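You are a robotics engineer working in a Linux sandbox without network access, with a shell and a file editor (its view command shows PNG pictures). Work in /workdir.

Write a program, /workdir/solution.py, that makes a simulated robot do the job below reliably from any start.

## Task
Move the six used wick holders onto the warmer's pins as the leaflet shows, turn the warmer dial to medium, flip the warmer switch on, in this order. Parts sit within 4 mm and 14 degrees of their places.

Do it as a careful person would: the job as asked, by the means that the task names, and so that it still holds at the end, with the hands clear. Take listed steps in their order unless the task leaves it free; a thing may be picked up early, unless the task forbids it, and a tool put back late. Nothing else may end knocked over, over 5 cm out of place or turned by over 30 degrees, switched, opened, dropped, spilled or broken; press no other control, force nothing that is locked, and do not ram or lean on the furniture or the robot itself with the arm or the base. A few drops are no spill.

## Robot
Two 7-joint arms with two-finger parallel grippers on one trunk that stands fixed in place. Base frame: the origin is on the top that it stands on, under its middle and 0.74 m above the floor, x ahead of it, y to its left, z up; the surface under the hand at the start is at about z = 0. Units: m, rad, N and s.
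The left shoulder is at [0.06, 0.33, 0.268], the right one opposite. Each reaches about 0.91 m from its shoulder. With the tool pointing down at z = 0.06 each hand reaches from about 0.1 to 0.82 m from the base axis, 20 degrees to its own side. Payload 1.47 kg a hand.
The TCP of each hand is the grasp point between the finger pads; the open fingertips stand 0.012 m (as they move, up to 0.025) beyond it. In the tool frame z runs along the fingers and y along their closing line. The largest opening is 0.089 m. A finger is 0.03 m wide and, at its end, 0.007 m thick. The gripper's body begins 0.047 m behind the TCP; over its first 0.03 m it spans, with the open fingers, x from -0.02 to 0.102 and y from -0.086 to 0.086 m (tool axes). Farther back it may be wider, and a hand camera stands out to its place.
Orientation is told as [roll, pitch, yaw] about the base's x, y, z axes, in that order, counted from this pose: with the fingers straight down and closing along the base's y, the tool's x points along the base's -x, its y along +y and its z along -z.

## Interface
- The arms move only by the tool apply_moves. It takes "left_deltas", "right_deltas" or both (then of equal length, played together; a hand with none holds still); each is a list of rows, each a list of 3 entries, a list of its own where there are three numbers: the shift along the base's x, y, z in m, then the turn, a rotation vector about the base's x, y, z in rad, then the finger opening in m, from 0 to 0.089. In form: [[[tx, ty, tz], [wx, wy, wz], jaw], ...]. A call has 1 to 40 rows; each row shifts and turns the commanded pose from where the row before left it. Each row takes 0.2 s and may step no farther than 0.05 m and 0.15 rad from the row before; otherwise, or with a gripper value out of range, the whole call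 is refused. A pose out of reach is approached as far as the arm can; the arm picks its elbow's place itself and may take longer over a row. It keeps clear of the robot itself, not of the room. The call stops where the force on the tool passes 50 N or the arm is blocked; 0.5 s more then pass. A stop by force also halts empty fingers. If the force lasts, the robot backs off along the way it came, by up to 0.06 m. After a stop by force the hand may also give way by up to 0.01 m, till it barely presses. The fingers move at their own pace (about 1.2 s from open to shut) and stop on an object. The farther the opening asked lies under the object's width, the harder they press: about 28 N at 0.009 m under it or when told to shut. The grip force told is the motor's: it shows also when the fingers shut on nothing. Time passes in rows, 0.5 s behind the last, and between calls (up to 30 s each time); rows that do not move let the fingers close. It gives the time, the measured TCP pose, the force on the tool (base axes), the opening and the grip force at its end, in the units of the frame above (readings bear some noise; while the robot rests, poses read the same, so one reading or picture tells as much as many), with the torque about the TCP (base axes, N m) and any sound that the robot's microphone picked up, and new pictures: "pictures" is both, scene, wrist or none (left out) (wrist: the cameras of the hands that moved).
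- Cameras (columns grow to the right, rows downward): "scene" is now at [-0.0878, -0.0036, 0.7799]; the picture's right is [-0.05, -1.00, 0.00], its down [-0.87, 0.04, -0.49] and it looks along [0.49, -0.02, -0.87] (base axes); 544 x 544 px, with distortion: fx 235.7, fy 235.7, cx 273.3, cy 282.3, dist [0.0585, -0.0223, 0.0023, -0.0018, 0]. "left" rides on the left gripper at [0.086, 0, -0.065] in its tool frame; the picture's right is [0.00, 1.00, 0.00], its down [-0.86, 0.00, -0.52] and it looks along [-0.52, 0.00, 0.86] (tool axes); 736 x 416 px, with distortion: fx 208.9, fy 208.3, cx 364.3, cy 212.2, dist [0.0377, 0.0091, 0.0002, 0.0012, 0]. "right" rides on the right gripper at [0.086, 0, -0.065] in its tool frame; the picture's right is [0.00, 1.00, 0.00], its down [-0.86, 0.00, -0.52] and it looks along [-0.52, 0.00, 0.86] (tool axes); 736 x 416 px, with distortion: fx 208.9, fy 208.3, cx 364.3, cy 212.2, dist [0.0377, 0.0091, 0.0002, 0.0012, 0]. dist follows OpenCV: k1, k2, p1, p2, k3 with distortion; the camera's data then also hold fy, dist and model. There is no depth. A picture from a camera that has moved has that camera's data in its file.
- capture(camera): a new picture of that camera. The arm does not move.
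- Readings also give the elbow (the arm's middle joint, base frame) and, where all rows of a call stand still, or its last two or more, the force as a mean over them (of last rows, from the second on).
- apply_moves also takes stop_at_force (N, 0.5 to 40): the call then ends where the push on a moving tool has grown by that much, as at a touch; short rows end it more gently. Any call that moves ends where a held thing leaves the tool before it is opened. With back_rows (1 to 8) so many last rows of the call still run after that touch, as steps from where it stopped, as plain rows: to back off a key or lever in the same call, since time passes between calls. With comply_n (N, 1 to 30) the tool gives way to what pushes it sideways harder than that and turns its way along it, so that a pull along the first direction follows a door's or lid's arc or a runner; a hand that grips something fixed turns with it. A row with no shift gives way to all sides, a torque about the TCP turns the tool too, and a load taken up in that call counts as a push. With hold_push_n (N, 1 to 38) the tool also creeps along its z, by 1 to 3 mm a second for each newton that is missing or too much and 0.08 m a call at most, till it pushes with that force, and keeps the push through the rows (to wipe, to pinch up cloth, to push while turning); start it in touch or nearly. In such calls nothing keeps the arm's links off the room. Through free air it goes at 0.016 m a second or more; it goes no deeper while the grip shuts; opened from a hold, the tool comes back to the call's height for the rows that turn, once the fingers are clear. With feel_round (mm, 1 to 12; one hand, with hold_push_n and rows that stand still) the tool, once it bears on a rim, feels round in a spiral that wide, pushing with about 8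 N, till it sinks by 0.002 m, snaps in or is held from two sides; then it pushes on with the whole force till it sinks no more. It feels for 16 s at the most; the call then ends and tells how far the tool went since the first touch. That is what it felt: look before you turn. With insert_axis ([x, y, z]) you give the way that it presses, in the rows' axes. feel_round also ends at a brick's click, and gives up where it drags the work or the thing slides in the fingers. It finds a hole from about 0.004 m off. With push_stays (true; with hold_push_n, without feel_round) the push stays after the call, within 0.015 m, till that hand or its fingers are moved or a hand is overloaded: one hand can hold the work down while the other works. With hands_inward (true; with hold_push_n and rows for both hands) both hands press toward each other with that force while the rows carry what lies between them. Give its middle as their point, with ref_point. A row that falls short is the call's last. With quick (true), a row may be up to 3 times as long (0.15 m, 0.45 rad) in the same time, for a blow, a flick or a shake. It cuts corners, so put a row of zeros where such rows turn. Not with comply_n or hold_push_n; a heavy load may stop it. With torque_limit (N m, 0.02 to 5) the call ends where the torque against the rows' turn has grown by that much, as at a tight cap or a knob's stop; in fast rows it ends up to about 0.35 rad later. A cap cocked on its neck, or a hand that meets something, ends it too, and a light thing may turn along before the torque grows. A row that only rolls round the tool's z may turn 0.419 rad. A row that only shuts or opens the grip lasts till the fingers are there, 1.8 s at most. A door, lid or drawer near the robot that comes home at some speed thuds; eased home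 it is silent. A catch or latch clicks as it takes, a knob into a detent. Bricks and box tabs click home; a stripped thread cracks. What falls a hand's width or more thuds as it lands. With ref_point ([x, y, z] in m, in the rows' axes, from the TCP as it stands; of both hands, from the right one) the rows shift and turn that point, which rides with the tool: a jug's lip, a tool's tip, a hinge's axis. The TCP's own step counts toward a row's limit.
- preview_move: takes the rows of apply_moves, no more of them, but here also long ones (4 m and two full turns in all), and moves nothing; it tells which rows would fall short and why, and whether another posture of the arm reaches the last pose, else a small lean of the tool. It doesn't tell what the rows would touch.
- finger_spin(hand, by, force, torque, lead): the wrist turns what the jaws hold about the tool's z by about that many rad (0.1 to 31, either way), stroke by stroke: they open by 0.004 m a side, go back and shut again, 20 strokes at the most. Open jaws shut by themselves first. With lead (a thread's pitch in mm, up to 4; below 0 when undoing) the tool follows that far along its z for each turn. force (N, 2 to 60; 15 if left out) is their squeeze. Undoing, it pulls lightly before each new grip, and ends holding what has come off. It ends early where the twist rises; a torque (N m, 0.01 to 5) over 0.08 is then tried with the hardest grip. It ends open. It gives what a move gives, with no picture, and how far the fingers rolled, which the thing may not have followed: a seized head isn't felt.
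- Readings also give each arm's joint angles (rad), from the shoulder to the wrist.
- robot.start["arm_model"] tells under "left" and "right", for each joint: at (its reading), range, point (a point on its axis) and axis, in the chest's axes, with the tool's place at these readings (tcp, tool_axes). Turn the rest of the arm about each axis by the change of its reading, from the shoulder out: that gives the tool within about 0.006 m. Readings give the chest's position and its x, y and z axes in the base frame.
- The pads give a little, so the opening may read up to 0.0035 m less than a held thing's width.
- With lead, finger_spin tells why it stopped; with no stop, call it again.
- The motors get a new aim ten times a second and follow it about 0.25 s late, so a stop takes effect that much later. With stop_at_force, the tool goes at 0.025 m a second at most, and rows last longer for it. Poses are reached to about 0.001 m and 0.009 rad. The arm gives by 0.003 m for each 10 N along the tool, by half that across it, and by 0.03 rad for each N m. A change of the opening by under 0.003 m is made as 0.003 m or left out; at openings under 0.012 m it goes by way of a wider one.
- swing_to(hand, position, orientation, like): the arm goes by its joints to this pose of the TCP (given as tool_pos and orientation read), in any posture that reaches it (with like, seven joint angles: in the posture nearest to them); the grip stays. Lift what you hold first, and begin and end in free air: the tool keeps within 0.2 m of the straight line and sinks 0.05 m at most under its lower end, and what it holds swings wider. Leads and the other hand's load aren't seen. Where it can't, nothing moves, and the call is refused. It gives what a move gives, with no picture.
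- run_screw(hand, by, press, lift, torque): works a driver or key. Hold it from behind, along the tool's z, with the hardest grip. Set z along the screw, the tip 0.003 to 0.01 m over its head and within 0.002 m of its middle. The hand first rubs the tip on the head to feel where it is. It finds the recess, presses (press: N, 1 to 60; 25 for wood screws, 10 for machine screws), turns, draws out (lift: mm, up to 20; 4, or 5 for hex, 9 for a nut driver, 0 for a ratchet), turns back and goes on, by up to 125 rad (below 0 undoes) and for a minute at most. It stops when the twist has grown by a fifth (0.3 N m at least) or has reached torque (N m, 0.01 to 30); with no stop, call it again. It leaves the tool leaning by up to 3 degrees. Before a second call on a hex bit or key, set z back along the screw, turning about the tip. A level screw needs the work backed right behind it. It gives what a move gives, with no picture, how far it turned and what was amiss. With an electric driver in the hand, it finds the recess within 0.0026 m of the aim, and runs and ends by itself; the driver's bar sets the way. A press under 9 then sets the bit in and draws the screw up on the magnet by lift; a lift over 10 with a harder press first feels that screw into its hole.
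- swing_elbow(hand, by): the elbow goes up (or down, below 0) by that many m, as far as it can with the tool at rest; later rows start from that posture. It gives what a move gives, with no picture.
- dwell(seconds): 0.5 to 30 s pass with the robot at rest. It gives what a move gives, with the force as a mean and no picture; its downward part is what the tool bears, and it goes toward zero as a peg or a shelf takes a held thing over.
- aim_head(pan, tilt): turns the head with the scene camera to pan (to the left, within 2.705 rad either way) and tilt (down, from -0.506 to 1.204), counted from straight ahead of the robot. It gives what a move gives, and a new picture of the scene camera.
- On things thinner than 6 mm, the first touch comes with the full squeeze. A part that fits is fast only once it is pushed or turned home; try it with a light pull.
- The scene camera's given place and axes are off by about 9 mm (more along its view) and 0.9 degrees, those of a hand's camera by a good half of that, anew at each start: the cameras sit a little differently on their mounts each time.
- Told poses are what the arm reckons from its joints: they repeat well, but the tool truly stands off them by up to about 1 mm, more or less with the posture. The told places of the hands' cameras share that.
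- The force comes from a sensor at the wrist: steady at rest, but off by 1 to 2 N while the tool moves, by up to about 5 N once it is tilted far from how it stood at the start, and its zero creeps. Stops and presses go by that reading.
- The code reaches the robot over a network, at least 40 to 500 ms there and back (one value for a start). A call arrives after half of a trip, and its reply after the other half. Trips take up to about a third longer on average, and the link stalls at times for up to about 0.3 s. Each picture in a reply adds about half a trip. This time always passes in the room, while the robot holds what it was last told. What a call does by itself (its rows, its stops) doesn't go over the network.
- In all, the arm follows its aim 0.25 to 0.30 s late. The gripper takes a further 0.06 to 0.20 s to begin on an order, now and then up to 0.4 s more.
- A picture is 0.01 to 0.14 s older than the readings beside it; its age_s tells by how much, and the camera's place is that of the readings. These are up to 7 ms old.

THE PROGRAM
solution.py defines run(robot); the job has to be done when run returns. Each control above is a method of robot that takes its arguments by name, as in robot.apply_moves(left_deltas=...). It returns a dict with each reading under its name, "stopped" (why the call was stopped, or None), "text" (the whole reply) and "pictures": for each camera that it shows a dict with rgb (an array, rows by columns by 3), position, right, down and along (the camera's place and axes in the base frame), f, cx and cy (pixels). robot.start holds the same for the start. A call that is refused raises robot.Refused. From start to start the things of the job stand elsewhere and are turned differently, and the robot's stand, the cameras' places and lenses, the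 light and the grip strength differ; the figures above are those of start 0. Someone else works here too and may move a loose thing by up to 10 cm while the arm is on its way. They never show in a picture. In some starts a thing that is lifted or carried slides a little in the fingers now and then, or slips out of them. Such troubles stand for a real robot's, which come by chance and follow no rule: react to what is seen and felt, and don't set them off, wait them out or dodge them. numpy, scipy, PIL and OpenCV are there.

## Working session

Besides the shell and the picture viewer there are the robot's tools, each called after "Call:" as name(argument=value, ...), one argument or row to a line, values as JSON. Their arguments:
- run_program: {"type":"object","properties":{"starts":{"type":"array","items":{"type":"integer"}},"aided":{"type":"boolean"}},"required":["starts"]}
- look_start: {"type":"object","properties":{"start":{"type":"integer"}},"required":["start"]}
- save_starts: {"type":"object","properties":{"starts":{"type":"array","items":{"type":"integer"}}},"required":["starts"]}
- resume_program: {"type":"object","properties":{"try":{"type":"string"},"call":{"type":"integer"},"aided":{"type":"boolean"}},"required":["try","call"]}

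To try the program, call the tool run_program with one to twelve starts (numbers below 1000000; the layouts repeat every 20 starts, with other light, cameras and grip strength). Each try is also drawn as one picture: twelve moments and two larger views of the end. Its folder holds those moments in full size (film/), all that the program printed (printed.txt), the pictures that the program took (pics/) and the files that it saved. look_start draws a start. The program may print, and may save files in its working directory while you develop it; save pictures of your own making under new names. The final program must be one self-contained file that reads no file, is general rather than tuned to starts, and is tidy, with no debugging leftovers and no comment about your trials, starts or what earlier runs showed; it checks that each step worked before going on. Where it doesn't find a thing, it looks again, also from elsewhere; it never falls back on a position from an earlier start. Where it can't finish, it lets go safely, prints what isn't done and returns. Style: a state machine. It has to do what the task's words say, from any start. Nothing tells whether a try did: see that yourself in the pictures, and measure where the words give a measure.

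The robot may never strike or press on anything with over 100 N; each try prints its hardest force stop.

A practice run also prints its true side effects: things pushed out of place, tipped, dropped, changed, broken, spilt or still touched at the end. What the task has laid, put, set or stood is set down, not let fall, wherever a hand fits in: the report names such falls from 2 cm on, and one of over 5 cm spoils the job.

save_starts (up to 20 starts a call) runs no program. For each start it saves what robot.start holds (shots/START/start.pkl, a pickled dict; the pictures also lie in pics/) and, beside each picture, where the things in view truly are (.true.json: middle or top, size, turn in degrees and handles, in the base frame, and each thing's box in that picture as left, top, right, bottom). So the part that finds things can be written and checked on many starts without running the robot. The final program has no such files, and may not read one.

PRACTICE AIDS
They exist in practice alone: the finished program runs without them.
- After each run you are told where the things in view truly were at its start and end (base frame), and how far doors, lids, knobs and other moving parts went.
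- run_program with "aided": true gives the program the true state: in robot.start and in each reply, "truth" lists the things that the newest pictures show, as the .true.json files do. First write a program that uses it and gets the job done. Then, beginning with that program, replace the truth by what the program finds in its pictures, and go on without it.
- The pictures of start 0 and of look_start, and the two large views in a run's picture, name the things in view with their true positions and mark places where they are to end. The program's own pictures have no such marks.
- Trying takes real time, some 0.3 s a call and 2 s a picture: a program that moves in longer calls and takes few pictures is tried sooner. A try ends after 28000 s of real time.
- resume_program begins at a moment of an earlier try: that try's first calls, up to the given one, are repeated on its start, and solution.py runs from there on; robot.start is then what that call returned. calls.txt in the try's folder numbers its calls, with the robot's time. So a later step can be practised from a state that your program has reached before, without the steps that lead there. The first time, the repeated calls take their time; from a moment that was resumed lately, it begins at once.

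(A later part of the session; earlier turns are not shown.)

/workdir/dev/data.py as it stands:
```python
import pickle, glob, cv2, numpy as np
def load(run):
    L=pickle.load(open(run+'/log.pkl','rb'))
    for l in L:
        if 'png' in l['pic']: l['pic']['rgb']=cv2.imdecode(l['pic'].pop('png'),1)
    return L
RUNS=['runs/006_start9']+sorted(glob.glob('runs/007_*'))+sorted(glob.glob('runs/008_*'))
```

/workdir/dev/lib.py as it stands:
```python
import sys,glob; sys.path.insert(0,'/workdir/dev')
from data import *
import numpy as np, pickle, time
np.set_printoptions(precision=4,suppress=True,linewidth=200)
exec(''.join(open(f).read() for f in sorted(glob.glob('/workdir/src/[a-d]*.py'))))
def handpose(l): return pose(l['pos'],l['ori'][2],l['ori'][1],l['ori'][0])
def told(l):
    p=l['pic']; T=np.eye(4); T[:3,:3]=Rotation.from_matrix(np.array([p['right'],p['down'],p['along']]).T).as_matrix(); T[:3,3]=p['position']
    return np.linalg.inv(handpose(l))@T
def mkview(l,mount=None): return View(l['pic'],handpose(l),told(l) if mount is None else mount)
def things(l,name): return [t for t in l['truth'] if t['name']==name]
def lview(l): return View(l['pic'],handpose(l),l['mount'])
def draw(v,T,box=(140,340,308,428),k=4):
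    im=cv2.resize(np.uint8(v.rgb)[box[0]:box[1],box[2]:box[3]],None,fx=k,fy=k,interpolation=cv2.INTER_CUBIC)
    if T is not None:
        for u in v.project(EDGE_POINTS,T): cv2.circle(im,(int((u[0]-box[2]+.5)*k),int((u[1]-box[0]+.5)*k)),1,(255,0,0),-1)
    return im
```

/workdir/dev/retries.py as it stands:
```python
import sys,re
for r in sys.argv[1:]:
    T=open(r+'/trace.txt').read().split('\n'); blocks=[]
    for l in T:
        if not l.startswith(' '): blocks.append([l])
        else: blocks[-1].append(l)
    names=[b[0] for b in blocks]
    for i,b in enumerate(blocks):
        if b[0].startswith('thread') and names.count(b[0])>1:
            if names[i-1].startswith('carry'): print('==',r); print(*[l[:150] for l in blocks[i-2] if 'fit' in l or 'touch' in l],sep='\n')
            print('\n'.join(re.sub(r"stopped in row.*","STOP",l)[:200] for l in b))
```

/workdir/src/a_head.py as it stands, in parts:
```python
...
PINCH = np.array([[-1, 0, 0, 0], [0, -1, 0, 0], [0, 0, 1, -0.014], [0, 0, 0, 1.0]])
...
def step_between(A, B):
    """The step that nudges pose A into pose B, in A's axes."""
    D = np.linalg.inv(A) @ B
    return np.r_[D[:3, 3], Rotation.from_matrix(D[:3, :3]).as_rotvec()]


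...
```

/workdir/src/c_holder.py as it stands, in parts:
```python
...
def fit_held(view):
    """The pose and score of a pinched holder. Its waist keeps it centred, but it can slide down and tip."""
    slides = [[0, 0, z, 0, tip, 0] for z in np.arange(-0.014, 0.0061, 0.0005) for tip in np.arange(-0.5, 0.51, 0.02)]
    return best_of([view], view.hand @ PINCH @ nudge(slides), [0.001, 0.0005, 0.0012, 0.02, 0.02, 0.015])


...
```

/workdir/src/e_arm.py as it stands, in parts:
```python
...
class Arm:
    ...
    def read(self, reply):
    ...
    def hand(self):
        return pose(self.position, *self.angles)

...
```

Call:
run_program(
  starts=[19,101,102,103,104,105,106,107,108,109,110,111],
)

```text
start 19: the program ran to its end; ended at 315 s after 170 calls; force stops 0; side effects: none; picture: runs/012_start19/film.png
truly, at the start (base frame, m): used wick holder middle [0.223, 0.093, 0.088], turned 17.0 degrees; used wick holder middle [0.406, 0.108, 0.088], turned 25.0 degrees; used wick holder middle [0.238, 0.249, 0.088], turned -43.0 degrees; used wick holder middle [0.28, -0.331, 0.088], turned 26.0 degrees; used wick holder middle [0.43, -0.301, 0.088], turned 6.0 degrees; used wick holder middle [0.268, -0.444, 0.088], turned 28.0 degrees; warmer dial middle [0.247, -0.1, 0.066], turned to 0.0 degrees (shut 0.0, open 210.0); warmer switch middle [0.247, -0.185, 0.058], turned to -0.0 degrees (shut 0.0, open 24.0); cured candle middle [0.43, -0.301, 0.053], turned -79.0 degrees; cured candle middle [0.28, -0.331, 0.053], turned -78.0 degrees; cured candle middle [0.406, 0.108, 0.053], turned -72.0 degrees; cured candle middle [0.268, -0.444, 0.053], turned -84.0 degrees; cured candle middle [0.223, 0.093, 0.053], turned -61.0 degrees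; cured candle middle [0.238, 0.249, 0.053], turned -109.0 degrees; leaflet middle [0.649, -0.109, 0.133], turned -93.0 degrees
truly, at the end (base frame, m): used wick holder middle [0.355, 0.004, 0.082], turned 0.0 degrees; used wick holder middle [0.355, -0.038, 0.082], turned 0.0 degrees; used wick holder middle [0.355, -0.079, 0.082], turned 1.0 degrees; used wick holder middle [0.355, -0.163, 0.082], turned 0.0 degrees; used wick holder middle [0.355, -0.121, 0.082], turned 0.0 degrees; used wick holder middle [0.355, -0.205, 0.082], turned 0.0 degrees; warmer dial middle [0.247, -0.1, 0.066], turned to 140.6 degrees (shut 0.0, open 210.0); warmer switch middle [0.247, -0.185, 0.058], turned to 24.0 degrees (shut 0.0, open 24.0); cured candle middle [0.268, -0.444, 0.053], turned -84.0 degrees; cured candle middle [0.238, 0.249, 0.053], turned -109.0 degrees; cured candle middle [0.28, -0.331, 0.053], turned -78.0 degrees; cured candle middle [0.43, -0.301, 0.053], turned -79.0 degrees; cured candle middle [0.406, 0.108, 0.053], turned -72.0 degrees; cured candle middle [0.223, 0.093, 0.053], turned -61.0 degrees
truly, parts that move: warmer dial turns from 0 (shut) to 210 (open) degrees: 0 at the start, 0 to 140.6 on the way, 140.6 at the end; warmer switch turns from 0 (shut) to 24 (open) degrees: -0 at the start, -0 to 24 on the way, 24 at the end
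slid 4 [   0    0   -9    4 -269   17]
Done: six holders on the pins, dial at medium, warmer on.
unusual: {} touches 6

start 101: the program ran to its end; ended at 340 s after 170 calls; force stops 0; side effects: none; picture: runs/012_start101/film.png
truly, at the start (base frame, m): used wick holder middle [0.262, 0.193, 0.088], turned -41.0 degrees; used wick holder middle [0.387, 0.227, 0.088], turned 15.0 degrees; used wick holder middle [0.335, 0.369, 0.088], turned -36.0 degrees; used wick holder middle [0.209, -0.245, 0.088], turned -13.0 degrees; used wick holder middle [0.354, -0.197, 0.088], turned 23.0 degrees; used wick holder middle [0.342, -0.39, 0.088], turned 56.0 degrees; warmer dial middle [0.247, 0.0, 0.066], turned to 0.0 degrees (shut 0.0, open 210.0); warmer switch middle [0.247, -0.085, 0.058], turned to -0.0 degrees (shut 0.0, open 24.0); cured candle middle [0.354, -0.197, 0.053], turned -62.0 degrees; cured candle middle [0.209, -0.245, 0.053], turned -117.0 degrees; leaflet middle [0.626, 0.004, 0.133], turned -88.0 degrees; cured candle middle [0.387, 0.227, 0.053], turned -82.0 degrees; cured candle middle [0.262, 0.193, 0.053], turned -119.0 degrees; cured candle middle [0.342, -0.39, 0.053], turned -56.0 degrees; cured candle middle [0.335, 0.369, 0.053], turned -102.0 degrees
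truly, at the end (base frame, m): used wick holder middle [0.355, 0.105, 0.082], turned -1.0 degrees; used wick holder middle [0.355, 0.063, 0.082], turned 0.0 degrees; used wick holder middle [0.355, 0.021, 0.082], turned 0.0 degrees; used wick holder middle [0.355, -0.063, 0.082], turned 0.0 degrees; used wick holder middle [0.355, -0.021, 0.082], turned 0.0 degrees; used wick holder middle [0.355, -0.104, 0.082], turned 0.0 degrees; warmer dial middle [0.247, 0.0, 0.066], turned to 137.7 degrees (shut 0.0, open 210.0); warmer switch middle [0.247, -0.085, 0.058], turned to 24.0 degrees (shut 0.0, open 24.0); cured candle middle [0.342, -0.39, 0.053], turned -56.0 degrees; cured candle middle [0.335, 0.369, 0.053], turned -102.0 degrees; cured candle middle [0.209, -0.245, 0.053], turned -117.0 degrees; cured candle middle [0.387, 0.227, 0.053], turned -82.0 degrees; cured candle middle [0.354, -0.197, 0.053], turned -62.0 degrees; cured candle middle [0.262, 0.193, 0.053], turned -119.0 degrees
truly, parts that move: warmer dial turns from 0 (shut) to 210 (open) degrees: 0 at the start, 0 to 137.8 on the way, 137.7 at the end; warmer switch turns from 0 (shut) to 24 (open) degrees: -0 at the start, -0 to 24 on the way, 24 at the end
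Done: six holders on the pins, dial at medium, warmer on.
unusual: {} touches 6

start 102: the program ran to its end; ended at 327 s after 170 calls; force stops 0; side effects: none; picture: runs/012_start102/film.png
truly, at the start (base frame, m): used wick holder middle [0.245, 0.091, 0.088], turned -18.0 degrees; used wick holder middle [0.46, 0.119, 0.088], turned 10.0 degrees; used wick holder middle [0.25, 0.275, 0.088], turned 0.0 degrees; used wick holder middle [0.233, -0.35, 0.088], turned 20.0 degrees; used wick holder middle [0.431, -0.299, 0.088], turned -5.0 degrees; used wick holder middle [0.458, -0.441, 0.088], turned 20.0 degrees; warmer dial middle [0.247, -0.1, 0.066], turned to 0.0 degrees (shut 0.0, open 210.0); warmer switch middle [0.247, -0.185, 0.058], turned to -0.0 degrees (shut 0.0, open 24.0); cured candle middle [0.46, 0.119, 0.053], turned -87.0 degrees; leaflet middle [0.648, -0.068, 0.133], turned -94.0 degrees; cured candle middle [0.245, 0.091, 0.053], turned -96.0 degrees; cured candle middle [0.431, -0.299, 0.053], turned -90.0 degrees; cured candle middle [0.233, -0.35, 0.053], turned -84.0 degrees; cured candle middle [0.25, 0.275, 0.053], turned -66.0 degrees
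truly, at the end (base frame, m): used wick holder middle [0.355, 0.005, 0.082], turned 0.0 degrees; used wick holder middle [0.355, -0.037, 0.082], turned 0.0 degrees; used wick holder middle [0.355, -0.079, 0.082], turned -1.0 degrees; used wick holder middle [0.355, -0.163, 0.082], turned 0.0 degrees; used wick holder middle [0.355, -0.12, 0.082], turned 1.0 degrees; used wick holder middle [0.355, -0.205, 0.082], turned 0.0 degrees; warmer dial middle [0.247, -0.1, 0.066], turned to 138.1 degrees (shut 0.0, open 210.0); warmer switch middle [0.247, -0.185, 0.058], turned to 24.0 degrees (shut 0.0, open 24.0); cured candle middle [0.25, 0.275, 0.053], turned -66.0 degrees; cured candle middle [0.458, -0.441, 0.053], turned -92.0 degrees; cured candle middle [0.233, -0.35, 0.053], turned -84.0 degrees; cured candle middle [0.431, -0.299, 0.053], turned -90.0 degrees; cured candle middle [0.245, 0.091, 0.053], turned -96.0 degrees; cured candle middle [0.46, 0.119, 0.053], turned -87.0 degrees
truly, parts that move: warmer dial turns from 0 (shut) to 210 (open) degrees: 0 at the start, 0 to 138.1 on the way, 138.1 at the end; warmer switch turns from 0 (shut) to 24 (open) degrees: -0 at the start, -0 to 24 on the way, 24 at the end
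Done: six holders on the pins, dial at medium, warmer on.
unusual: {} touches 6

start 103: the program ran to its end; ended at 304 s after 170 calls; force stops 0; side effects: none; picture: runs/012_start103/film.png
truly, at the start (base frame, m): used wick holder middle [0.222, 0.076, 0.088], turned 12.0 degrees; used wick holder middle [0.412, 0.054, 0.088], turned 30.0 degrees; used wick holder middle [0.259, 0.231, 0.088], turned -10.0 degrees; used wick holder middle [0.236, -0.36, 0.088], turned -13.0 degrees; used wick holder middle [0.371, -0.35, 0.088], turned 11.0 degrees; used wick holder middle [0.267, -0.514, 0.088], turned 4.0 degrees; warmer dial middle [0.197, -0.15, 0.066], turned to 0.0 degrees (shut 0.0, open 210.0); warmer switch middle [0.197, -0.235, 0.058], turned to -0.0 degrees (shut 0.0, open 24.0); cured candle middle [0.412, 0.054, 0.053], turned -67.0 degrees; leaflet middle [0.604, -0.084, 0.133], turned -89.0 degrees; cured candle middle [0.267, -0.514, 0.053], turned -108.0 degrees; cured candle middle [0.222, 0.076, 0.053], turned -66.0 degrees
truly, at the end (base frame, m): used wick holder middle [0.305, -0.087, 0.082], turned 1.0 degrees; used wick holder middle [0.305, -0.045, 0.082], turned 1.0 degrees; used wick holder middle [0.306, -0.129, 0.082], turned 0.0 degrees; used wick holder middle [0.305, -0.213, 0.082], turned 0.0 degrees; used wick holder middle [0.305, -0.171, 0.082], turned 0.0 degrees; used wick holder middle [0.305, -0.255, 0.082], turned 0.0 degrees; warmer dial middle [0.197, -0.15, 0.066], turned to 142.6 degrees (shut 0.0, open 210.0); warmer switch middle [0.197, -0.235, 0.058], turned to 24.0 degrees (shut 0.0, open 24.0); cured candle middle [0.267, -0.514, 0.053], turned -108.0 degrees; cured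 candle middle [0.259, 0.231, 0.053], turned -76.0 degrees; cured candle middle [0.236, -0.36, 0.053], turned -117.0 degrees; cured candle middle [0.371, -0.35, 0.053], turned -74.0 degrees
truly, parts that move: warmer dial turns from 0 (shut) to 210 (open) degrees: 0 at the start, 0 to 142.6 on the way, 142.6 at the end; warmer switch turns from 0 (shut) to 24 (open) degrees: -0 at the start, -0 to 24 on the way, 24 at the end
Done: six holders on the pins, dial at medium, warmer on.
unusual: {} touches 6

start 104: the program ran to its end; ended at 354 s after 170 calls; force stops 0; side effects: none; picture: runs/012_start104/film.png
truly, at the start (base frame, m): used wick holder middle [0.237, 0.053, 0.088], turned 15.0 degrees; used wick holder middle [0.411, 0.073, 0.088], turned -2.0 degrees; used wick holder middle [0.28, 0.206, 0.088], turned -42.0 degrees; used wick holder middle [0.242, -0.378, 0.088], turned 25.0 degrees; used wick holder middle [0.379, -0.344, 0.088], turned -4.0 degrees; used wick holder middle [0.353, -0.487, 0.088], turned 29.0 degrees; warmer dial middle [0.197, -0.15, 0.066], turned to 0.0 degrees (shut 0.0, open 210.0); warmer switch middle [0.197, -0.235, 0.058], turned to -0.0 degrees (shut 0.0, open 24.0); cured candle middle [0.379, -0.344, 0.053], turned -89.0 degrees; cured candle middle [0.242, -0.378, 0.053], turned -79.0 degrees; cured candle middle [0.237, 0.053, 0.053], turned -63.0 degrees; cured candle middle [0.353, -0.487, 0.053], turned -83.0 degrees; cured candle middle [0.411, 0.073, 0.053], turned -99.0 degrees; leaflet middle [0.591, -0.068, 0.133], turned -92.0 degrees; cured candle middle [0.28, 0.206, 0.053], turned -108.0 degrees
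truly, at the end (base frame, m): used wick holder middle [0.305, -0.045, 0.082], turned 0.0 degrees; used wick holder middle [0.305, -0.087, 0.082], turned 0.0 degrees; used wick holder middle [0.305, -0.129, 0.082], turned 0.0 degrees; used wick holder middle [0.305, -0.214, 0.082], turned 0.0 degrees; used wick holder middle [0.305, -0.171, 0.082], turned 1.0 degrees; used wick holder middle [0.305, -0.255, 0.082], turned 1.0 degrees; warmer dial middle [0.197, -0.15, 0.066], turned to 139.2 degrees (shut 0.0, open 210.0); warmer switch middle [0.197, -0.235, 0.058], turned to 24.0 degrees (shut 0.0, open 24.0); cured candle middle [0.353, -0.487, 0.053], turned -83.0 degrees; cured candle middle [0.242, -0.378, 0.053], turned -79.0 degrees; cured candle middle [0.28, 0.206, 0.053], turned -108.0 degrees; cured candle middle [0.379, -0.344, 0.053], turned -89.0 degrees
truly, parts that move: warmer dial turns from 0 (shut) to 210 (open) degrees: 0 at the start, 0 to 139.3 on the way, 139.2 at the end; warmer switch turns from 0 (shut) to 24 (open) degrees: -0 at the start, -0 to 24 on the way, 24 at the end
Done: six holders on the pins, dial at medium, warmer on.
unusual: {} touches 6

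start 105: the program ran to its end; ended at 329 s after 170 calls; force stops 0; side effects: none; picture: runs/012_start105/film.png
truly, at the start (base frame, m): used wick holder middle [0.242, 0.207, 0.088], turned -29.0 degrees; used wick holder middle [0.384, 0.192, 0.088], turned 0.0 degrees; used wick holder middle [0.303, 0.393, 0.088], turned -44.0 degrees; used wick holder middle [0.2, -0.239, 0.088], turned 9.0 degrees; used wick holder middle [0.372, -0.189, 0.088], turned 9.0 degrees; used wick holder middle [0.393, -0.346, 0.088], turned 37.0 degrees; warmer dial middle [0.197, 0.0, 0.066], turned to 0.0 degrees (shut 0.0, open 210.0); warmer switch middle [0.197, -0.085, 0.058], turned to -0.0 degrees (shut 0.0, open 24.0); cured candle middle [0.372, -0.189, 0.053], turned -76.0 degrees; leaflet middle [0.569, 0.104, 0.133], turned -88.0 degrees; cured candle middle [0.384, 0.192, 0.053], turned -97.0 degrees; cured candle middle [0.242, 0.207, 0.053], turned -107.0 degrees; cured candle middle [0.2, -0.239, 0.053], turned -95.0 degrees; cured candle middle [0.303, 0.393, 0.053], turned -110.0 degrees; cured candle middle [0.393, -0.346, 0.053], turned -75.0 degrees
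truly, at the end (base frame, m): used wick holder middle [0.304, 0.063, 0.082], turned 1.0 degrees; used wick holder middle [0.306, 0.105, 0.082], turned 0.0 degrees; used wick holder middle [0.305, 0.02, 0.082], turned 0.0 degrees; used wick holder middle [0.305, -0.063, 0.082], turned 0.0 degrees; used wick holder middle [0.305, -0.021, 0.082], turned 0.0 degrees; used wick holder middle [0.305, -0.105, 0.082], turned 0.0 degrees; warmer dial middle [0.197, 0.0, 0.066], turned to 139.6 degrees (shut 0.0, open 210.0); warmer switch middle [0.197, -0.085, 0.058], turned to 24.0 degrees (shut 0.0, open 24.0); cured candle middle [0.303, 0.393, 0.053], turned -110.0 degrees; cured candle middle [0.393, -0.346, 0.053], turned -75.0 degrees; cured candle middle [0.2, -0.239, 0.053], turned -95.0 degrees; cured candle middle [0.242, 0.207, 0.053], turned -107.0 degrees; cured candle middle [0.372, -0.189, 0.053], turned -76.0 degrees; cured candle middle [0.384, 0.192, 0.053], turned -97.0 degrees
truly, parts that move: warmer dial turns from 0 (shut) to 210 (open) degrees: 0 at the start, 0 to 139.6 on the way, 139.6 at the end; warmer switch turns from 0 (shut) to 24 (open) degrees: -0 at the start, -0 to 24 on the way, 24 at the end
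Done: six holders on the pins, dial at medium, warmer on.
unusual: {} touches 6

start 106: the program ran to its end; ended at 297 s after 170 calls; force stops 0; side effects: none; picture: runs/012_start106/film.png
truly, at the start (base frame, m): used wick holder middle [0.257, 0.113, 0.088], turned -13.0 degrees; used wick holder middle [0.452, 0.061, 0.088], turned -5.0 degrees; used wick holder middle [0.453, 0.191, 0.088], turned -46.0 degrees; used wick holder middle [0.245, -0.409, 0.088], turned 20.0 degrees; used wick holder middle [0.446, -0.343, 0.088], turned 0.0 degrees; used wick holder middle [0.237, -0.538, 0.088], turned 46.0 degrees; warmer dial middle [0.247, -0.15, 0.066], turned to 0.0 degrees (shut 0.0, open 210.0); warmer switch middle [0.247, -0.235, 0.058], turned to -0.0 degrees (shut 0.0, open 24.0); cured candle middle [0.452, 0.061, 0.053], turned -102.0 degrees; leaflet middle [0.625, -0.151, 0.133], turned -90.0 degrees; cured candle middle [0.453, 0.191, 0.053], turned -112.0 degrees; cured candle middle [0.446, -0.343, 0.053], turned -85.0 degrees; cured candle middle [0.245, -0.409, 0.053], turned -84.0 degrees; cured candle middle [0.257, 0.113, 0.053], turned -91.0 degrees; cured candle middle [0.237, -0.538, 0.053], turned -66.0 degrees
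truly, at the end (base frame, m): used wick holder middle [0.355, -0.086, 0.082], turned 1.0 degrees; used wick holder middle [0.355, -0.045, 0.082], turned 0.0 degrees; used wick holder middle [0.355, -0.129, 0.082], turned 0.0 degrees; used wick holder middle [0.355, -0.213, 0.082], turned 0.0 degrees; used wick holder middle [0.355, -0.171, 0.082], turned -1.0 degrees; used wick holder middle [0.355, -0.255, 0.082], turned 0.0 degrees; warmer dial middle [0.247, -0.15, 0.066], turned to 138.7 degrees (shut 0.0, open 210.0); warmer switch middle [0.247, -0.235, 0.058], turned to 24.0 degrees (shut 0.0, open 24.0); cured candle middle [0.237, -0.538, 0.053], turned -66.0 degrees; cured candle middle [0.245, -0.409, 0.053], turned -84.0 degrees; cured candle middle [0.446, -0.343, 0.053], turned -85.0 degrees; cured candle middle [0.453, 0.191, 0.053], turned -112.0 degrees; cured candle middle [0.257, 0.113, 0.053], turned -91.0 degrees
truly, parts that move: warmer dial turns from 0 (shut) to 210 (open) degrees: 0 at the start, 0 to 138.7 on the way, 138.7 at the end; warmer switch turns from 0 (shut) to 24 (open) degrees: -0 at the start, -0 to 24 on the way, 24 at the end
Done: six holders on the pins, dial at medium, warmer on.
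unusual: {} touches 6

start 107: the program ran to its end; ended at 305 s after 170 calls; force stops 0; side effects: none; picture: runs/012_start107/film.png
truly, at the start (base frame, m): used wick holder middle [0.226, 0.144, 0.088], turned -4.0 degrees; used wick holder middle [0.356, 0.143, 0.088], turned 4.0 degrees; used wick holder middle [0.432, 0.307, 0.088], turned -46.0 degrees; used wick holder middle [0.257, -0.241, 0.088], turned 31.0 degrees; used wick holder middle [0.401, -0.281, 0.088], turned -20.0 degrees; used wick holder middle [0.306, -0.42, 0.088], turned 37.0 degrees; warmer dial middle [0.247, -0.05, 0.066], turned to 0.0 degrees (shut 0.0, open 210.0); warmer switch middle [0.247, -0.135, 0.058], turned to -0.0 degrees (shut 0.0, open 24.0); cured candle middle [0.356, 0.143, 0.053], turned -93.0 degrees; cured candle middle [0.226, 0.144, 0.053], turned -82.0 degrees; cured candle middle [0.432, 0.307, 0.053], turned -112.0 degrees; cured candle middle [0.257, -0.241, 0.053], turned -73.0 degrees; cured candle middle [0.401, -0.281, 0.053], turned -105.0 degrees; leaflet middle [0.647, -0.035, 0.133], turned -89.0 degrees; cured candle middle [0.306, -0.42, 0.053], turned -75.0 degrees
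truly, at the end (base frame, m): used wick holder middle [0.355, 0.012, 0.082], turned 0.0 degrees; used wick holder middle [0.356, 0.055, 0.082], turned 1.0 degrees; used wick holder middle [0.355, -0.029, 0.082], turned 0.0 degrees; used wick holder middle [0.355, -0.071, 0.082], turned -1.0 degrees; used wick holder middle [0.355, -0.114, 0.082], turned 0.0 degrees; used wick holder middle [0.355, -0.155, 0.082], turned 0.0 degrees; warmer dial middle [0.247, -0.05, 0.066], turned to 137.6 degrees (shut 0.0, open 210.0); warmer switch middle [0.247, -0.135, 0.058], turned to 24.0 degrees (shut 0.0, open 24.0); cured candle middle [0.306, -0.42, 0.053], turned -75.0 degrees; cured candle middle [0.432, 0.307, 0.053], turned -112.0 degrees; cured candle middle [0.401, -0.281, 0.053], turned -105.0 degrees; cured candle middle [0.257, -0.241, 0.053], turned -73.0 degrees; cured candle middle [0.356, 0.143, 0.053], turned -93.0 degrees; cured candle middle [0.226, 0.144, 0.053], turned -82.0 degrees
truly, parts that move: warmer dial turns from 0 (shut) to 210 (open) degrees: 0 at the start, 0 to 137.7 on the way, 137.6 at the end; warmer switch turns from 0 (shut) to 24 (open) degrees: -0 at the start, -0 to 24 on the way, 24 at the end
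Done: six holders on the pins, dial at medium, warmer on.
unusual: {} touches 6

start 108: the program ran to its end; ended at 308 s after 170 calls; force stops 0; side effects: none; picture: runs/012_start108/film.png
truly, at the start (base frame, m): used wick holder middle [0.254, 0.272, 0.088], turned 1.0 degrees; used wick holder middle [0.387, 0.199, 0.088], turned 27.0 degrees; used wick holder middle [0.4, 0.35, 0.088], turned 5.0 degrees; used wick holder middle [0.205, -0.226, 0.088], turned 26.0 degrees; used wick holder middle [0.433, -0.217, 0.088], turned 10.0 degrees; used wick holder middle [0.352, -0.363, 0.088], turned 44.0 degrees; warmer dial middle [0.247, 0.0, 0.066], turned to 0.0 degrees (shut 0.0, open 210.0); warmer switch middle [0.247, -0.085, 0.058], turned to -0.0 degrees (shut 0.0, open 24.0); cured candle middle [0.433, -0.217, 0.053], turned -75.0 degrees; cured candle middle [0.387, 0.199, 0.053], turned -70.0 degrees; cured candle middle [0.4, 0.35, 0.053], turned -61.0 degrees; cured candle middle [0.254, 0.272, 0.053], turned -77.0 degrees; cured candle middle [0.205, -0.226, 0.053], turned -78.0 degrees; leaflet middle [0.623, 0.033, 0.133], turned -86.0 degrees; cured candle middle [0.352, -0.363, 0.053], turned -68.0 degrees
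truly, at the end (base frame, m): used wick holder middle [0.355, 0.064, 0.082], turned 1.0 degrees; used wick holder middle [0.355, 0.105, 0.082], turned 0.0 degrees; used wick holder middle [0.355, 0.021, 0.082], turned 0.0 degrees; used wick holder middle [0.355, -0.063, 0.082], turned 0.0 degrees; used wick holder middle [0.355, -0.021, 0.082], turned 0.0 degrees; used wick holder middle [0.355, -0.105, 0.082], turned 0.0 degrees; warmer dial middle [0.247, 0.0, 0.066], turned to 140.2 degrees (shut 0.0, open 210.0); warmer switch middle [0.247, -0.085, 0.058], turned to 24.0 degrees (shut 0.0, open 24.0); cured candle middle [0.352, -0.363, 0.053], turned -68.0 degrees; cured candle middle [0.4, 0.35, 0.053], turned -61.0 degrees; cured candle middle [0.254, 0.272, 0.053], turned -77.0 degrees; cured candle middle [0.205, -0.226, 0.053], turned -78.0 degrees; cured candle middle [0.387, 0.199, 0.053], turned -70.0 degrees; cured candle middle [0.433, -0.217, 0.053], turned -75.0 degrees
truly, parts that move: warmer dial turns from 0 (shut) to 210 (open) degrees: 0 at the start, 0 to 140.2 on the way, 140.2 at the end; warmer switch turns from 0 (shut) to 24 (open) degrees: -0 at the start, -0 to 24 on the way, 24 at the end
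Done: six holders on the pins, dial at medium, warmer on.
unusual: {} touches 6

start 109: the program ran to its end; ended at 326 s after 177 calls; force stops 0; side effects: none; picture: runs/012_start109/film.png
truly, at the start (base frame, m): used wick holder middle [0.183, 0.194, 0.088], turned 25.0 degrees; used wick holder middle [0.346, 0.22, 0.088], turned 14.0 degrees; used wick holder middle [0.363, 0.374, 0.088], turned -2.0 degrees; used wick holder middle [0.234, -0.223, 0.088], turned 39.0 degrees; used wick holder middle [0.371, -0.219, 0.088], turned 18.0 degrees; used wick holder middle [0.205, -0.38, 0.088], turned 5.0 degrees; warmer dial middle [0.197, 0.0, 0.066], turned to 0.0 degrees (shut 0.0, open 210.0); warmer switch middle [0.197, -0.085, 0.058], turned to -0.0 degrees (shut 0.0, open 24.0); leaflet middle [0.586, 0.026, 0.133], turned -96.0 degrees; cured candle middle [0.371, -0.219, 0.053], turned -67.0 degrees; cured candle middle [0.346, 0.22, 0.053], turned -83.0 degrees; cured candle middle [0.183, 0.194, 0.053], turned -53.0 degrees; cured candle middle [0.363, 0.374, 0.053], turned -68.0 degrees
truly, at the end (base frame, m): used wick holder middle [0.305, 0.104, 0.082], turned 0.0 degrees; used wick holder middle [0.305, 0.063, 0.082], turned 0.0 degrees; used wick holder middle [0.306, 0.021, 0.082], turned 0.0 degrees; used wick holder middle [0.305, -0.063, 0.082], turned 0.0 degrees; used wick holder middle [0.305, -0.021, 0.082], turned 0.0 degrees; used wick holder middle [0.305, -0.105, 0.082], turned 0.0 degrees; warmer dial middle [0.197, 0.0, 0.066], turned to 139.3 degrees (shut 0.0, open 210.0); warmer switch middle [0.197, -0.085, 0.058], turned to 24.0 degrees (shut 0.0, open 24.0); cured candle middle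 [0.363, 0.374, 0.053], turned -68.0 degrees; cured candle middle [0.205, -0.38, 0.053], turned -107.0 degrees; cured candle middle [0.346, 0.22, 0.053], turned -83.0 degrees; cured candle middle [0.234, -0.223, 0.053], turned -65.0 degrees; cured candle middle [0.371, -0.219, 0.053], turned -67.0 degrees; cured candle middle [0.183, 0.194, 0.053], turned -53.0 degrees
truly, parts that move: warmer dial turns from 0 (shut) to 210 (open) degrees: 0 at the start, 0 to 139.3 on the way, 139.3 at the end; warmer switch turns from 0 (shut) to 24 (open) degrees: -0 at the start, -0 to 24 on the way, 24 at the end
slid 2 [   1    0  -10   -2 -282    2]
slid 2 [   2    0  -10   -7 -284   -1]
Done: six holders on the pins, dial at medium, warmer on.
unusual: {'line_up': 7, 'thread': 7} touches 8

start 110: the program ran to its end; ended at 294 s after 170 calls; force stops 0; side effects: none; picture: runs/012_start110/film.png
truly, at the start (base frame, m): used wick holder middle [0.228, 0.213, 0.088], turned -37.0 degrees; used wick holder middle [0.453, 0.184, 0.088], turned -1.0 degrees; used wick holder middle [0.408, 0.29, 0.088], turned -26.0 degrees; used wick holder middle [0.305, -0.254, 0.088], turned 22.0 degrees; used wick holder middle [0.438, -0.267, 0.088], turned 0.0 degrees; used wick holder middle [0.26, -0.408, 0.088], turned -13.0 degrees; warmer dial middle [0.247, -0.05, 0.066], turned to 0.0 degrees (shut 0.0, open 210.0); warmer switch middle [0.247, -0.135, 0.058], turned to -0.0 degrees (shut 0.0, open 24.0); cured candle middle [0.453, 0.184, 0.053], turned -98.0 degrees; cured candle middle [0.305, -0.254, 0.053], turned -82.0 degrees; cured candle middle [0.438, -0.267, 0.053], turned -85.0 degrees; cured candle middle [0.408, 0.29, 0.053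], turned -92.0 degrees; cured candle middle [0.228, 0.213, 0.053], turned -115.0 degrees; leaflet middle [0.632, -0.063, 0.133], turned -90.0 degrees; cured candle middle [0.26, -0.408, 0.053], turned -125.0 degrees
truly, at the end (base frame, m): used wick holder middle [0.355, 0.013, 0.082], turned 0.0 degrees; used wick holder middle [0.355, 0.055, 0.082], turned 0.0 degrees; used wick holder middle [0.355, -0.03, 0.082], turned 0.0 degrees; used wick holder middle [0.356, -0.071, 0.082], turned 1.0 degrees; used wick holder middle [0.356, -0.113, 0.082], turned 1.0 degrees; used wick holder middle [0.355, -0.156, 0.082], turned 0.0 degrees; warmer dial middle [0.247, -0.05, 0.066], turned to 140.3 degrees (shut 0.0, open 210.0); warmer switch middle [0.247, -0.135, 0.058], turned to 24.0 degrees (shut 0.0, open 24.0); cured candle middle [0.26, -0.408, 0.053], turned -125.0 degrees; cured candle middle [0.408, 0.29, 0.053], turned -92.0 degrees; cured candle middle [0.305, -0.254, 0.053], turned -82.0 degrees; cured candle middle [0.228, 0.213, 0.053], turned -115.0 degrees; cured candle middle [0.438, -0.267, 0.053], turned -85.0 degrees; cured candle middle [0.453, 0.184, 0.053], turned -98.0 degrees
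truly, parts that move: warmer dial turns from 0 (shut) to 210 (open) degrees: 0 at the start, 0 to 140.3 on the way, 140.3 at the end; warmer switch turns from 0 (shut) to 24 (open) degrees: -0 at the start, -0 to 24 on the way, 24 at the end
slid 2 [  0   0  -5 -10  -8   6]
Done: six holders on the pins, dial at medium, warmer on.
unusual: {} touches 6

start 111: the program ran to its end; ended at 341 s after 170 calls; force stops 0; side effects: none; picture: runs/012_start111/film.png
truly, at the start (base frame, m): used wick holder middle [0.192, 0.218, 0.088], turned -33.0 degrees; used wick holder middle [0.394, 0.142, 0.088], turned 19.0 degrees; used wick holder middle [0.332, 0.253, 0.088], turned -13.0 degrees; used wick holder middle [0.231, -0.276, 0.088], turned -9.0 degrees; used wick holder middle [0.359, -0.291, 0.088], turned -5.0 degrees; used wick holder middle [0.269, -0.432, 0.088], turned 41.0 degrees; warmer dial middle [0.197, -0.05, 0.066], turned to 0.0 degrees (shut 0.0, open 210.0); warmer switch middle [0.197, -0.135, 0.058], turned to -0.0 degrees (shut 0.0, open 24.0); cured candle middle [0.359, -0.291, 0.053], turned -90.0 degrees; cured candle middle [0.231, -0.276, 0.053], turned -113.0 degrees; cured candle middle [0.394, 0.142, 0.053], turned -78.0 degrees; cured candle middle [0.332, 0.253, 0.053], turned -79.0 degrees; leaflet middle [0.575, 0.019, 0.133], turned -94.0 degrees; cured candle middle [0.192, 0.218, 0.053], turned -111.0 degrees; cured candle middle [0.269, -0.432, 0.053], turned -71.0 degrees
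truly, at the end (base frame, m): used wick holder middle [0.306, 0.013, 0.082], turned 0.0 degrees; used wick holder middle [0.305, 0.055, 0.082], turned 0.0 degrees; used wick holder middle [0.305, -0.029, 0.082], turned 0.0 degrees; used wick holder middle [0.305, -0.07, 0.082], turned 0.0 degrees; used wick holder middle [0.305, -0.113, 0.082], turned -1.0 degrees; used wick holder middle [0.305, -0.155, 0.082], turned 0.0 degrees; warmer dial middle [0.197, -0.05, 0.066], turned to 140.3 degrees (shut 0.0, open 210.0); warmer switch middle [0.197, -0.135, 0.058], turned to 24.0 degrees (shut 0.0, open 24.0); cured candle middle [0.269, -0.432, 0.053], turned -71.0 degrees; cured candle middle [0.332, 0.253, 0.053], turned -79.0 degrees; cured candle middle [0.359, -0.291, 0.053], turned -90.0 degrees; cured candle middle [0.231, -0.276, 0.053], turned -113.0 degrees; cured candle middle [0.192, 0.218, 0.053], turned -111.0 degrees; cured candle middle [0.394, 0.142, 0.053], turned -78.0 degrees
truly, parts that move: warmer dial turns from 0 (shut) to 210 (open) degrees: 0 at the start, 0 to 140.3 on the way, 140.3 at the end; warmer switch turns from 0 (shut) to 24 (open) degrees: -0 at the start, -0 to 24 on the way, 24 at the end
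Done: six holders on the pins, dial at medium, warmer on.
unusual: {} touches 6
```

```bash
cd /workdir && python3 - <<'E'
import glob,re,numpy as np
for r in sorted(glob.glob('runs/012_*')):
    g=[np.array(l.split('[')[1].rstrip(']\n').split(),float) for l in open(r+'/trace.txt') if l.startswith('  grip')]
    print(r[9:],' | '.join('%5.1f %4d'%(x[2],x[4]) for x in g))
E
python3 dev/retries.py runs/012_start109 | head -30; grep -A14 "carry_over pin 2" runs/012_start109/trace.txt | cut -c1-190 | sed 's/stopped in row.*/STOP/'; grep -A8 "^line_up pin 2" runs/012_start109/trace.txt | tail -9| cut -c1-190
cat > /tmp/t13.py <<'E'
exec(open('dev/lib.py').read())
ims=[]
for r,k in(('runs/012_start109',2),('runs/012_start19',4)):
    L=load(r); I=[i for i,l in enumerate(L) if l['tag']=='carry_over'][k]
    for i in (I,I+1):
        v=lview(L[i]); T,s=fit_held(v); print(step_between(v.hand@PINCH,T)*1000,s,L[i]['gap']); ims.append(draw(v,T))
cv2.imwrite('/tmp/a.png',np.hstack(ims)[...,::-1])
E
python3 /tmp/t13.py
```

```text
start101   0.4    6 |  -0.3    3 |   0.2   -1 |   1.2   -1 |   0.6   -4 |  -0.1    2
start102   0.4   -4 |   0.2    0 |   0.8   -3 |  -0.1   -1 |   0.4   -6 |  -1.2   -4
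start103   0.2    0 |  -0.0    3 |  -0.7  -12 |   0.8    2 |   0.4    0 |  -0.0   -4
start104   0.7    4 |   0.5  -16 |  -0.4    3 |  -0.7   -2 |   1.1  -11 |   0.6   -3
start105  -0.6   -2 |   0.1    1 |   0.4   -3 |   0.5    0 |  -0.5   -1 |   0.2    0
start106  -0.0   -9 |   0.5    1 |   0.9   -4 |  -0.4   -5 |   0.7   -6 |   0.9    0
start107  -0.1   -1 |   0.2    2 |  -0.0    3 |   0.0    5 |   0.6    3 |  -0.7   -1
start108  -0.1    1 |   0.8   -1 |   0.2   -9 |   0.3  -10 |   0.2   -1 |   0.8   -4
start109   0.4    0 |  -0.8    0 |  -9.7 -281 |  -9.6 -283 |   0.9   -2 |   1.2   -1 |   0.0    2
start110   1.0    9 |  -2.3   -8 |  -4.8   -7 |   0.8    6 |   0.2   10 |   0.4    4
start111   0.1   -3 |   1.1   -4 |   0.2   -3 |   0.8  -13 |  -0.3   -5 |   0.2    1
start19   0.6    1 |   0.7   -6 |   0.4   -5 |  -0.6    0 |  -8.8 -268 |  -1.2  -77
thread pin 2
  move left [0.3104 0.0207 0.1086] [ 3.14 -0.28 -0.  ] {'pace': 0.002, 'touch': 3} -> [0.3098 0.0209 0.1208] [ 3.14 -0.28  0.  ] gap 0.0156 F [-0.6  0.3  0.1] STOP
  move left [0.3104 0.0207 0.1356] [ 3.14 -0.28 -0.  ] {'pace': 0.005} -> [0.3115 0.0205 0.1359] [ 3.14 -0.28 -0.01] gap 0.0156 F [ 0.2  0.2 -0.1] None t=136.2
thread pin 2
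  move left [0.3104 0.0208 0.1083] [ 3.14 -0.29 -0.01] {'pace': 0.002, 'touch': 3} -> [0.3101 0.0204 0.121 ] [ 3.14 -0.29 -0.01] gap 0.0156 F [-2.2  0.1  0.6] STOP
  move left [0.3091 0.0204 0.121 ] None {} -> [0.31   0.0205 0.121 ] [ 3.14 -0.29 -0.01] gap 0.0156 F [-1.1  0.3  0.5] None t=142.8
  move left [0.3094 0.0208 0.1083] [ 3.14 -0.29 -0.01] {'pace': 0.002, 'touch': 3} -> [0.309  0.0207 0.1092] [ 3.14 -0.28 -0.01] gap 0.0156 F [0.1 0.1 0.5] STOP
carry_over pin 2
  move left [0.3053 0.0208 0.15  ] 3.14 {'pace': 0.03} -> [0.3055 0.0213 0.1493] [ 3.14  0.   -0.01] gap 0.0156 F [0.  0.1 0.2] None t=125.0
  fit n=1 pic 22 [0.3075 0.0214 0.1262] yaw -0.7 step [  2.4  -0.    1.4  -2.1 -43.8  -3.9] score 0.71
  fit n=1 pic 22 [0.3053 0.0216 0.1265] yaw 1.1 step [-0.3  0.2 -0.3 23.2 12.1 24.6] score 0.63
  fit n=1 pic 22 [0.3049 0.0216 0.1309] yaw 1.3 step [-0.6  0.2 -1.4 16.  15.6 28.3] score 0.60
  fit n=1 pic 22 [0.3054 0.0216 0.1269] yaw 1.0 step [ -0.4   0.2  -1.8  20.5 -19.7  24.5] score 0.62
  move left [0.3092 0.0208 0.144 ] [ 3.15 -0.28 -0.  ] {'pace': 0.01} -> [0.3096 0.0207 0.1445] [ 3.15 -0.28  0.  ] gap 0.0156 F [0.1 0.2 0.1] None t=128.8
line_up pin 2
  move left [0.3092 0.0208 0.132 ] [ 3.15 -0.28 -0.  ] {'pace': 0.005, 'touch': 3} -> [0.3086 0.0201 0.1317] [ 3.14 -0.28 -0.01] gap 0.0156 F [0.  0.3 0.2] None t=130.0
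  fit n=1 pic 23 [0.3035 0.0205 0.1086] yaw -0.0 step [  1.9  -0.1   1.3  -1.5 -21.5   1.8] score 0.86
  fit n=1 pic 23 [0.3034 0.0206 0.1084] yaw 0.2 step [  1.3  -0.   -0.7  -2.6 -66.1   5.3] score 0.82
  fit n=1 pic 23 [0.3031 0.0206 0.1116] yaw 0.4 step [0.3 0.  0.5 7.6 5.5 9.1] score 0.62
  fit n=1 pic 23 [0.3029 0.0205 0.1118] yaw 0.7 step [ -0.1  -0.   -1.3  13.  -13.2  13.1] score 0.62
  move left [0.3104 0.0207 0.1326] [ 3.14 -0.28 -0.  ] {'pace': 0.005, 'touch': 3} -> [0.3108 0.0205 0.1328] [ 3.14 -0.28  0.  ] gap 0.0156 F [0.  0.4 0.1] None t=132.6
  grip [ 1.500e+00 -1.000e-01 -9.700e+00 -1.700e+00 -2.815e+02  1.600e+00]
line_up pin 2
  move left [0.3099 0.0208 0.1325] [ 3.14 -0.28 -0.  ] {'pace': 0.005, 'touch': 3} -> [0.3096 0.0208 0.1326] [ 3.14 -0.28  0.  ] gap 0.0156 F [-0.1  0.2  0. ] None t=137.1
  fit n=1 pic 24 [0.3046 0.0208 0.1095] yaw -0.1 step [  2.1  -0.    1.4  -6.7 -23.8   0.1] score 0.87
  fit n=1 pic 24 [0.3045 0.0208 0.1094] yaw -0.0 step [  1.5  -0.1  -0.5  -7.5 -53.1   0.6] score 0.84
  fit n=1 pic 24 [0.3039 0.0209 0.1124] yaw 0.5 step [ 0.3  0.   0.4 11.9  8.5 10.5] score 0.63
  fit n=1 pic 24 [0.304  0.0209 0.1127] yaw 0.7 step [  0.   -0.   -1.2  15.  -16.6  13.4] score 0.63
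  move left [0.3104 0.0208 0.1323] [ 3.14 -0.29 -0.01] {'pace': 0.005, 'touch': 3} -> [0.3107 0.0208 0.1327] [ 3.14 -0.29 -0.01] gap 0.0156 F [-0.1  0.1  0. ] None t=139.6
  grip [   1.7   -0.    -9.6   -6.7 -283.8   -0.8]
thread pin 2
[   2.0196   -0.0276   -9.0862   -1.5794 -283.8431   -4.1687] 0.7085539311205217 0.0156
[   1.4851   -0.073    -9.7187   -1.7138 -281.5369    1.6056] 0.8551214465652155 0.0156
[   0.7257   -0.1513   -8.3545    7.6904 -273.3418   15.6947] 0.7646954517520062 0.0164
[   0.2587   -0.1892   -8.8477    3.683  -268.552    16.5701] 0.8028559068165672 0.0164
```

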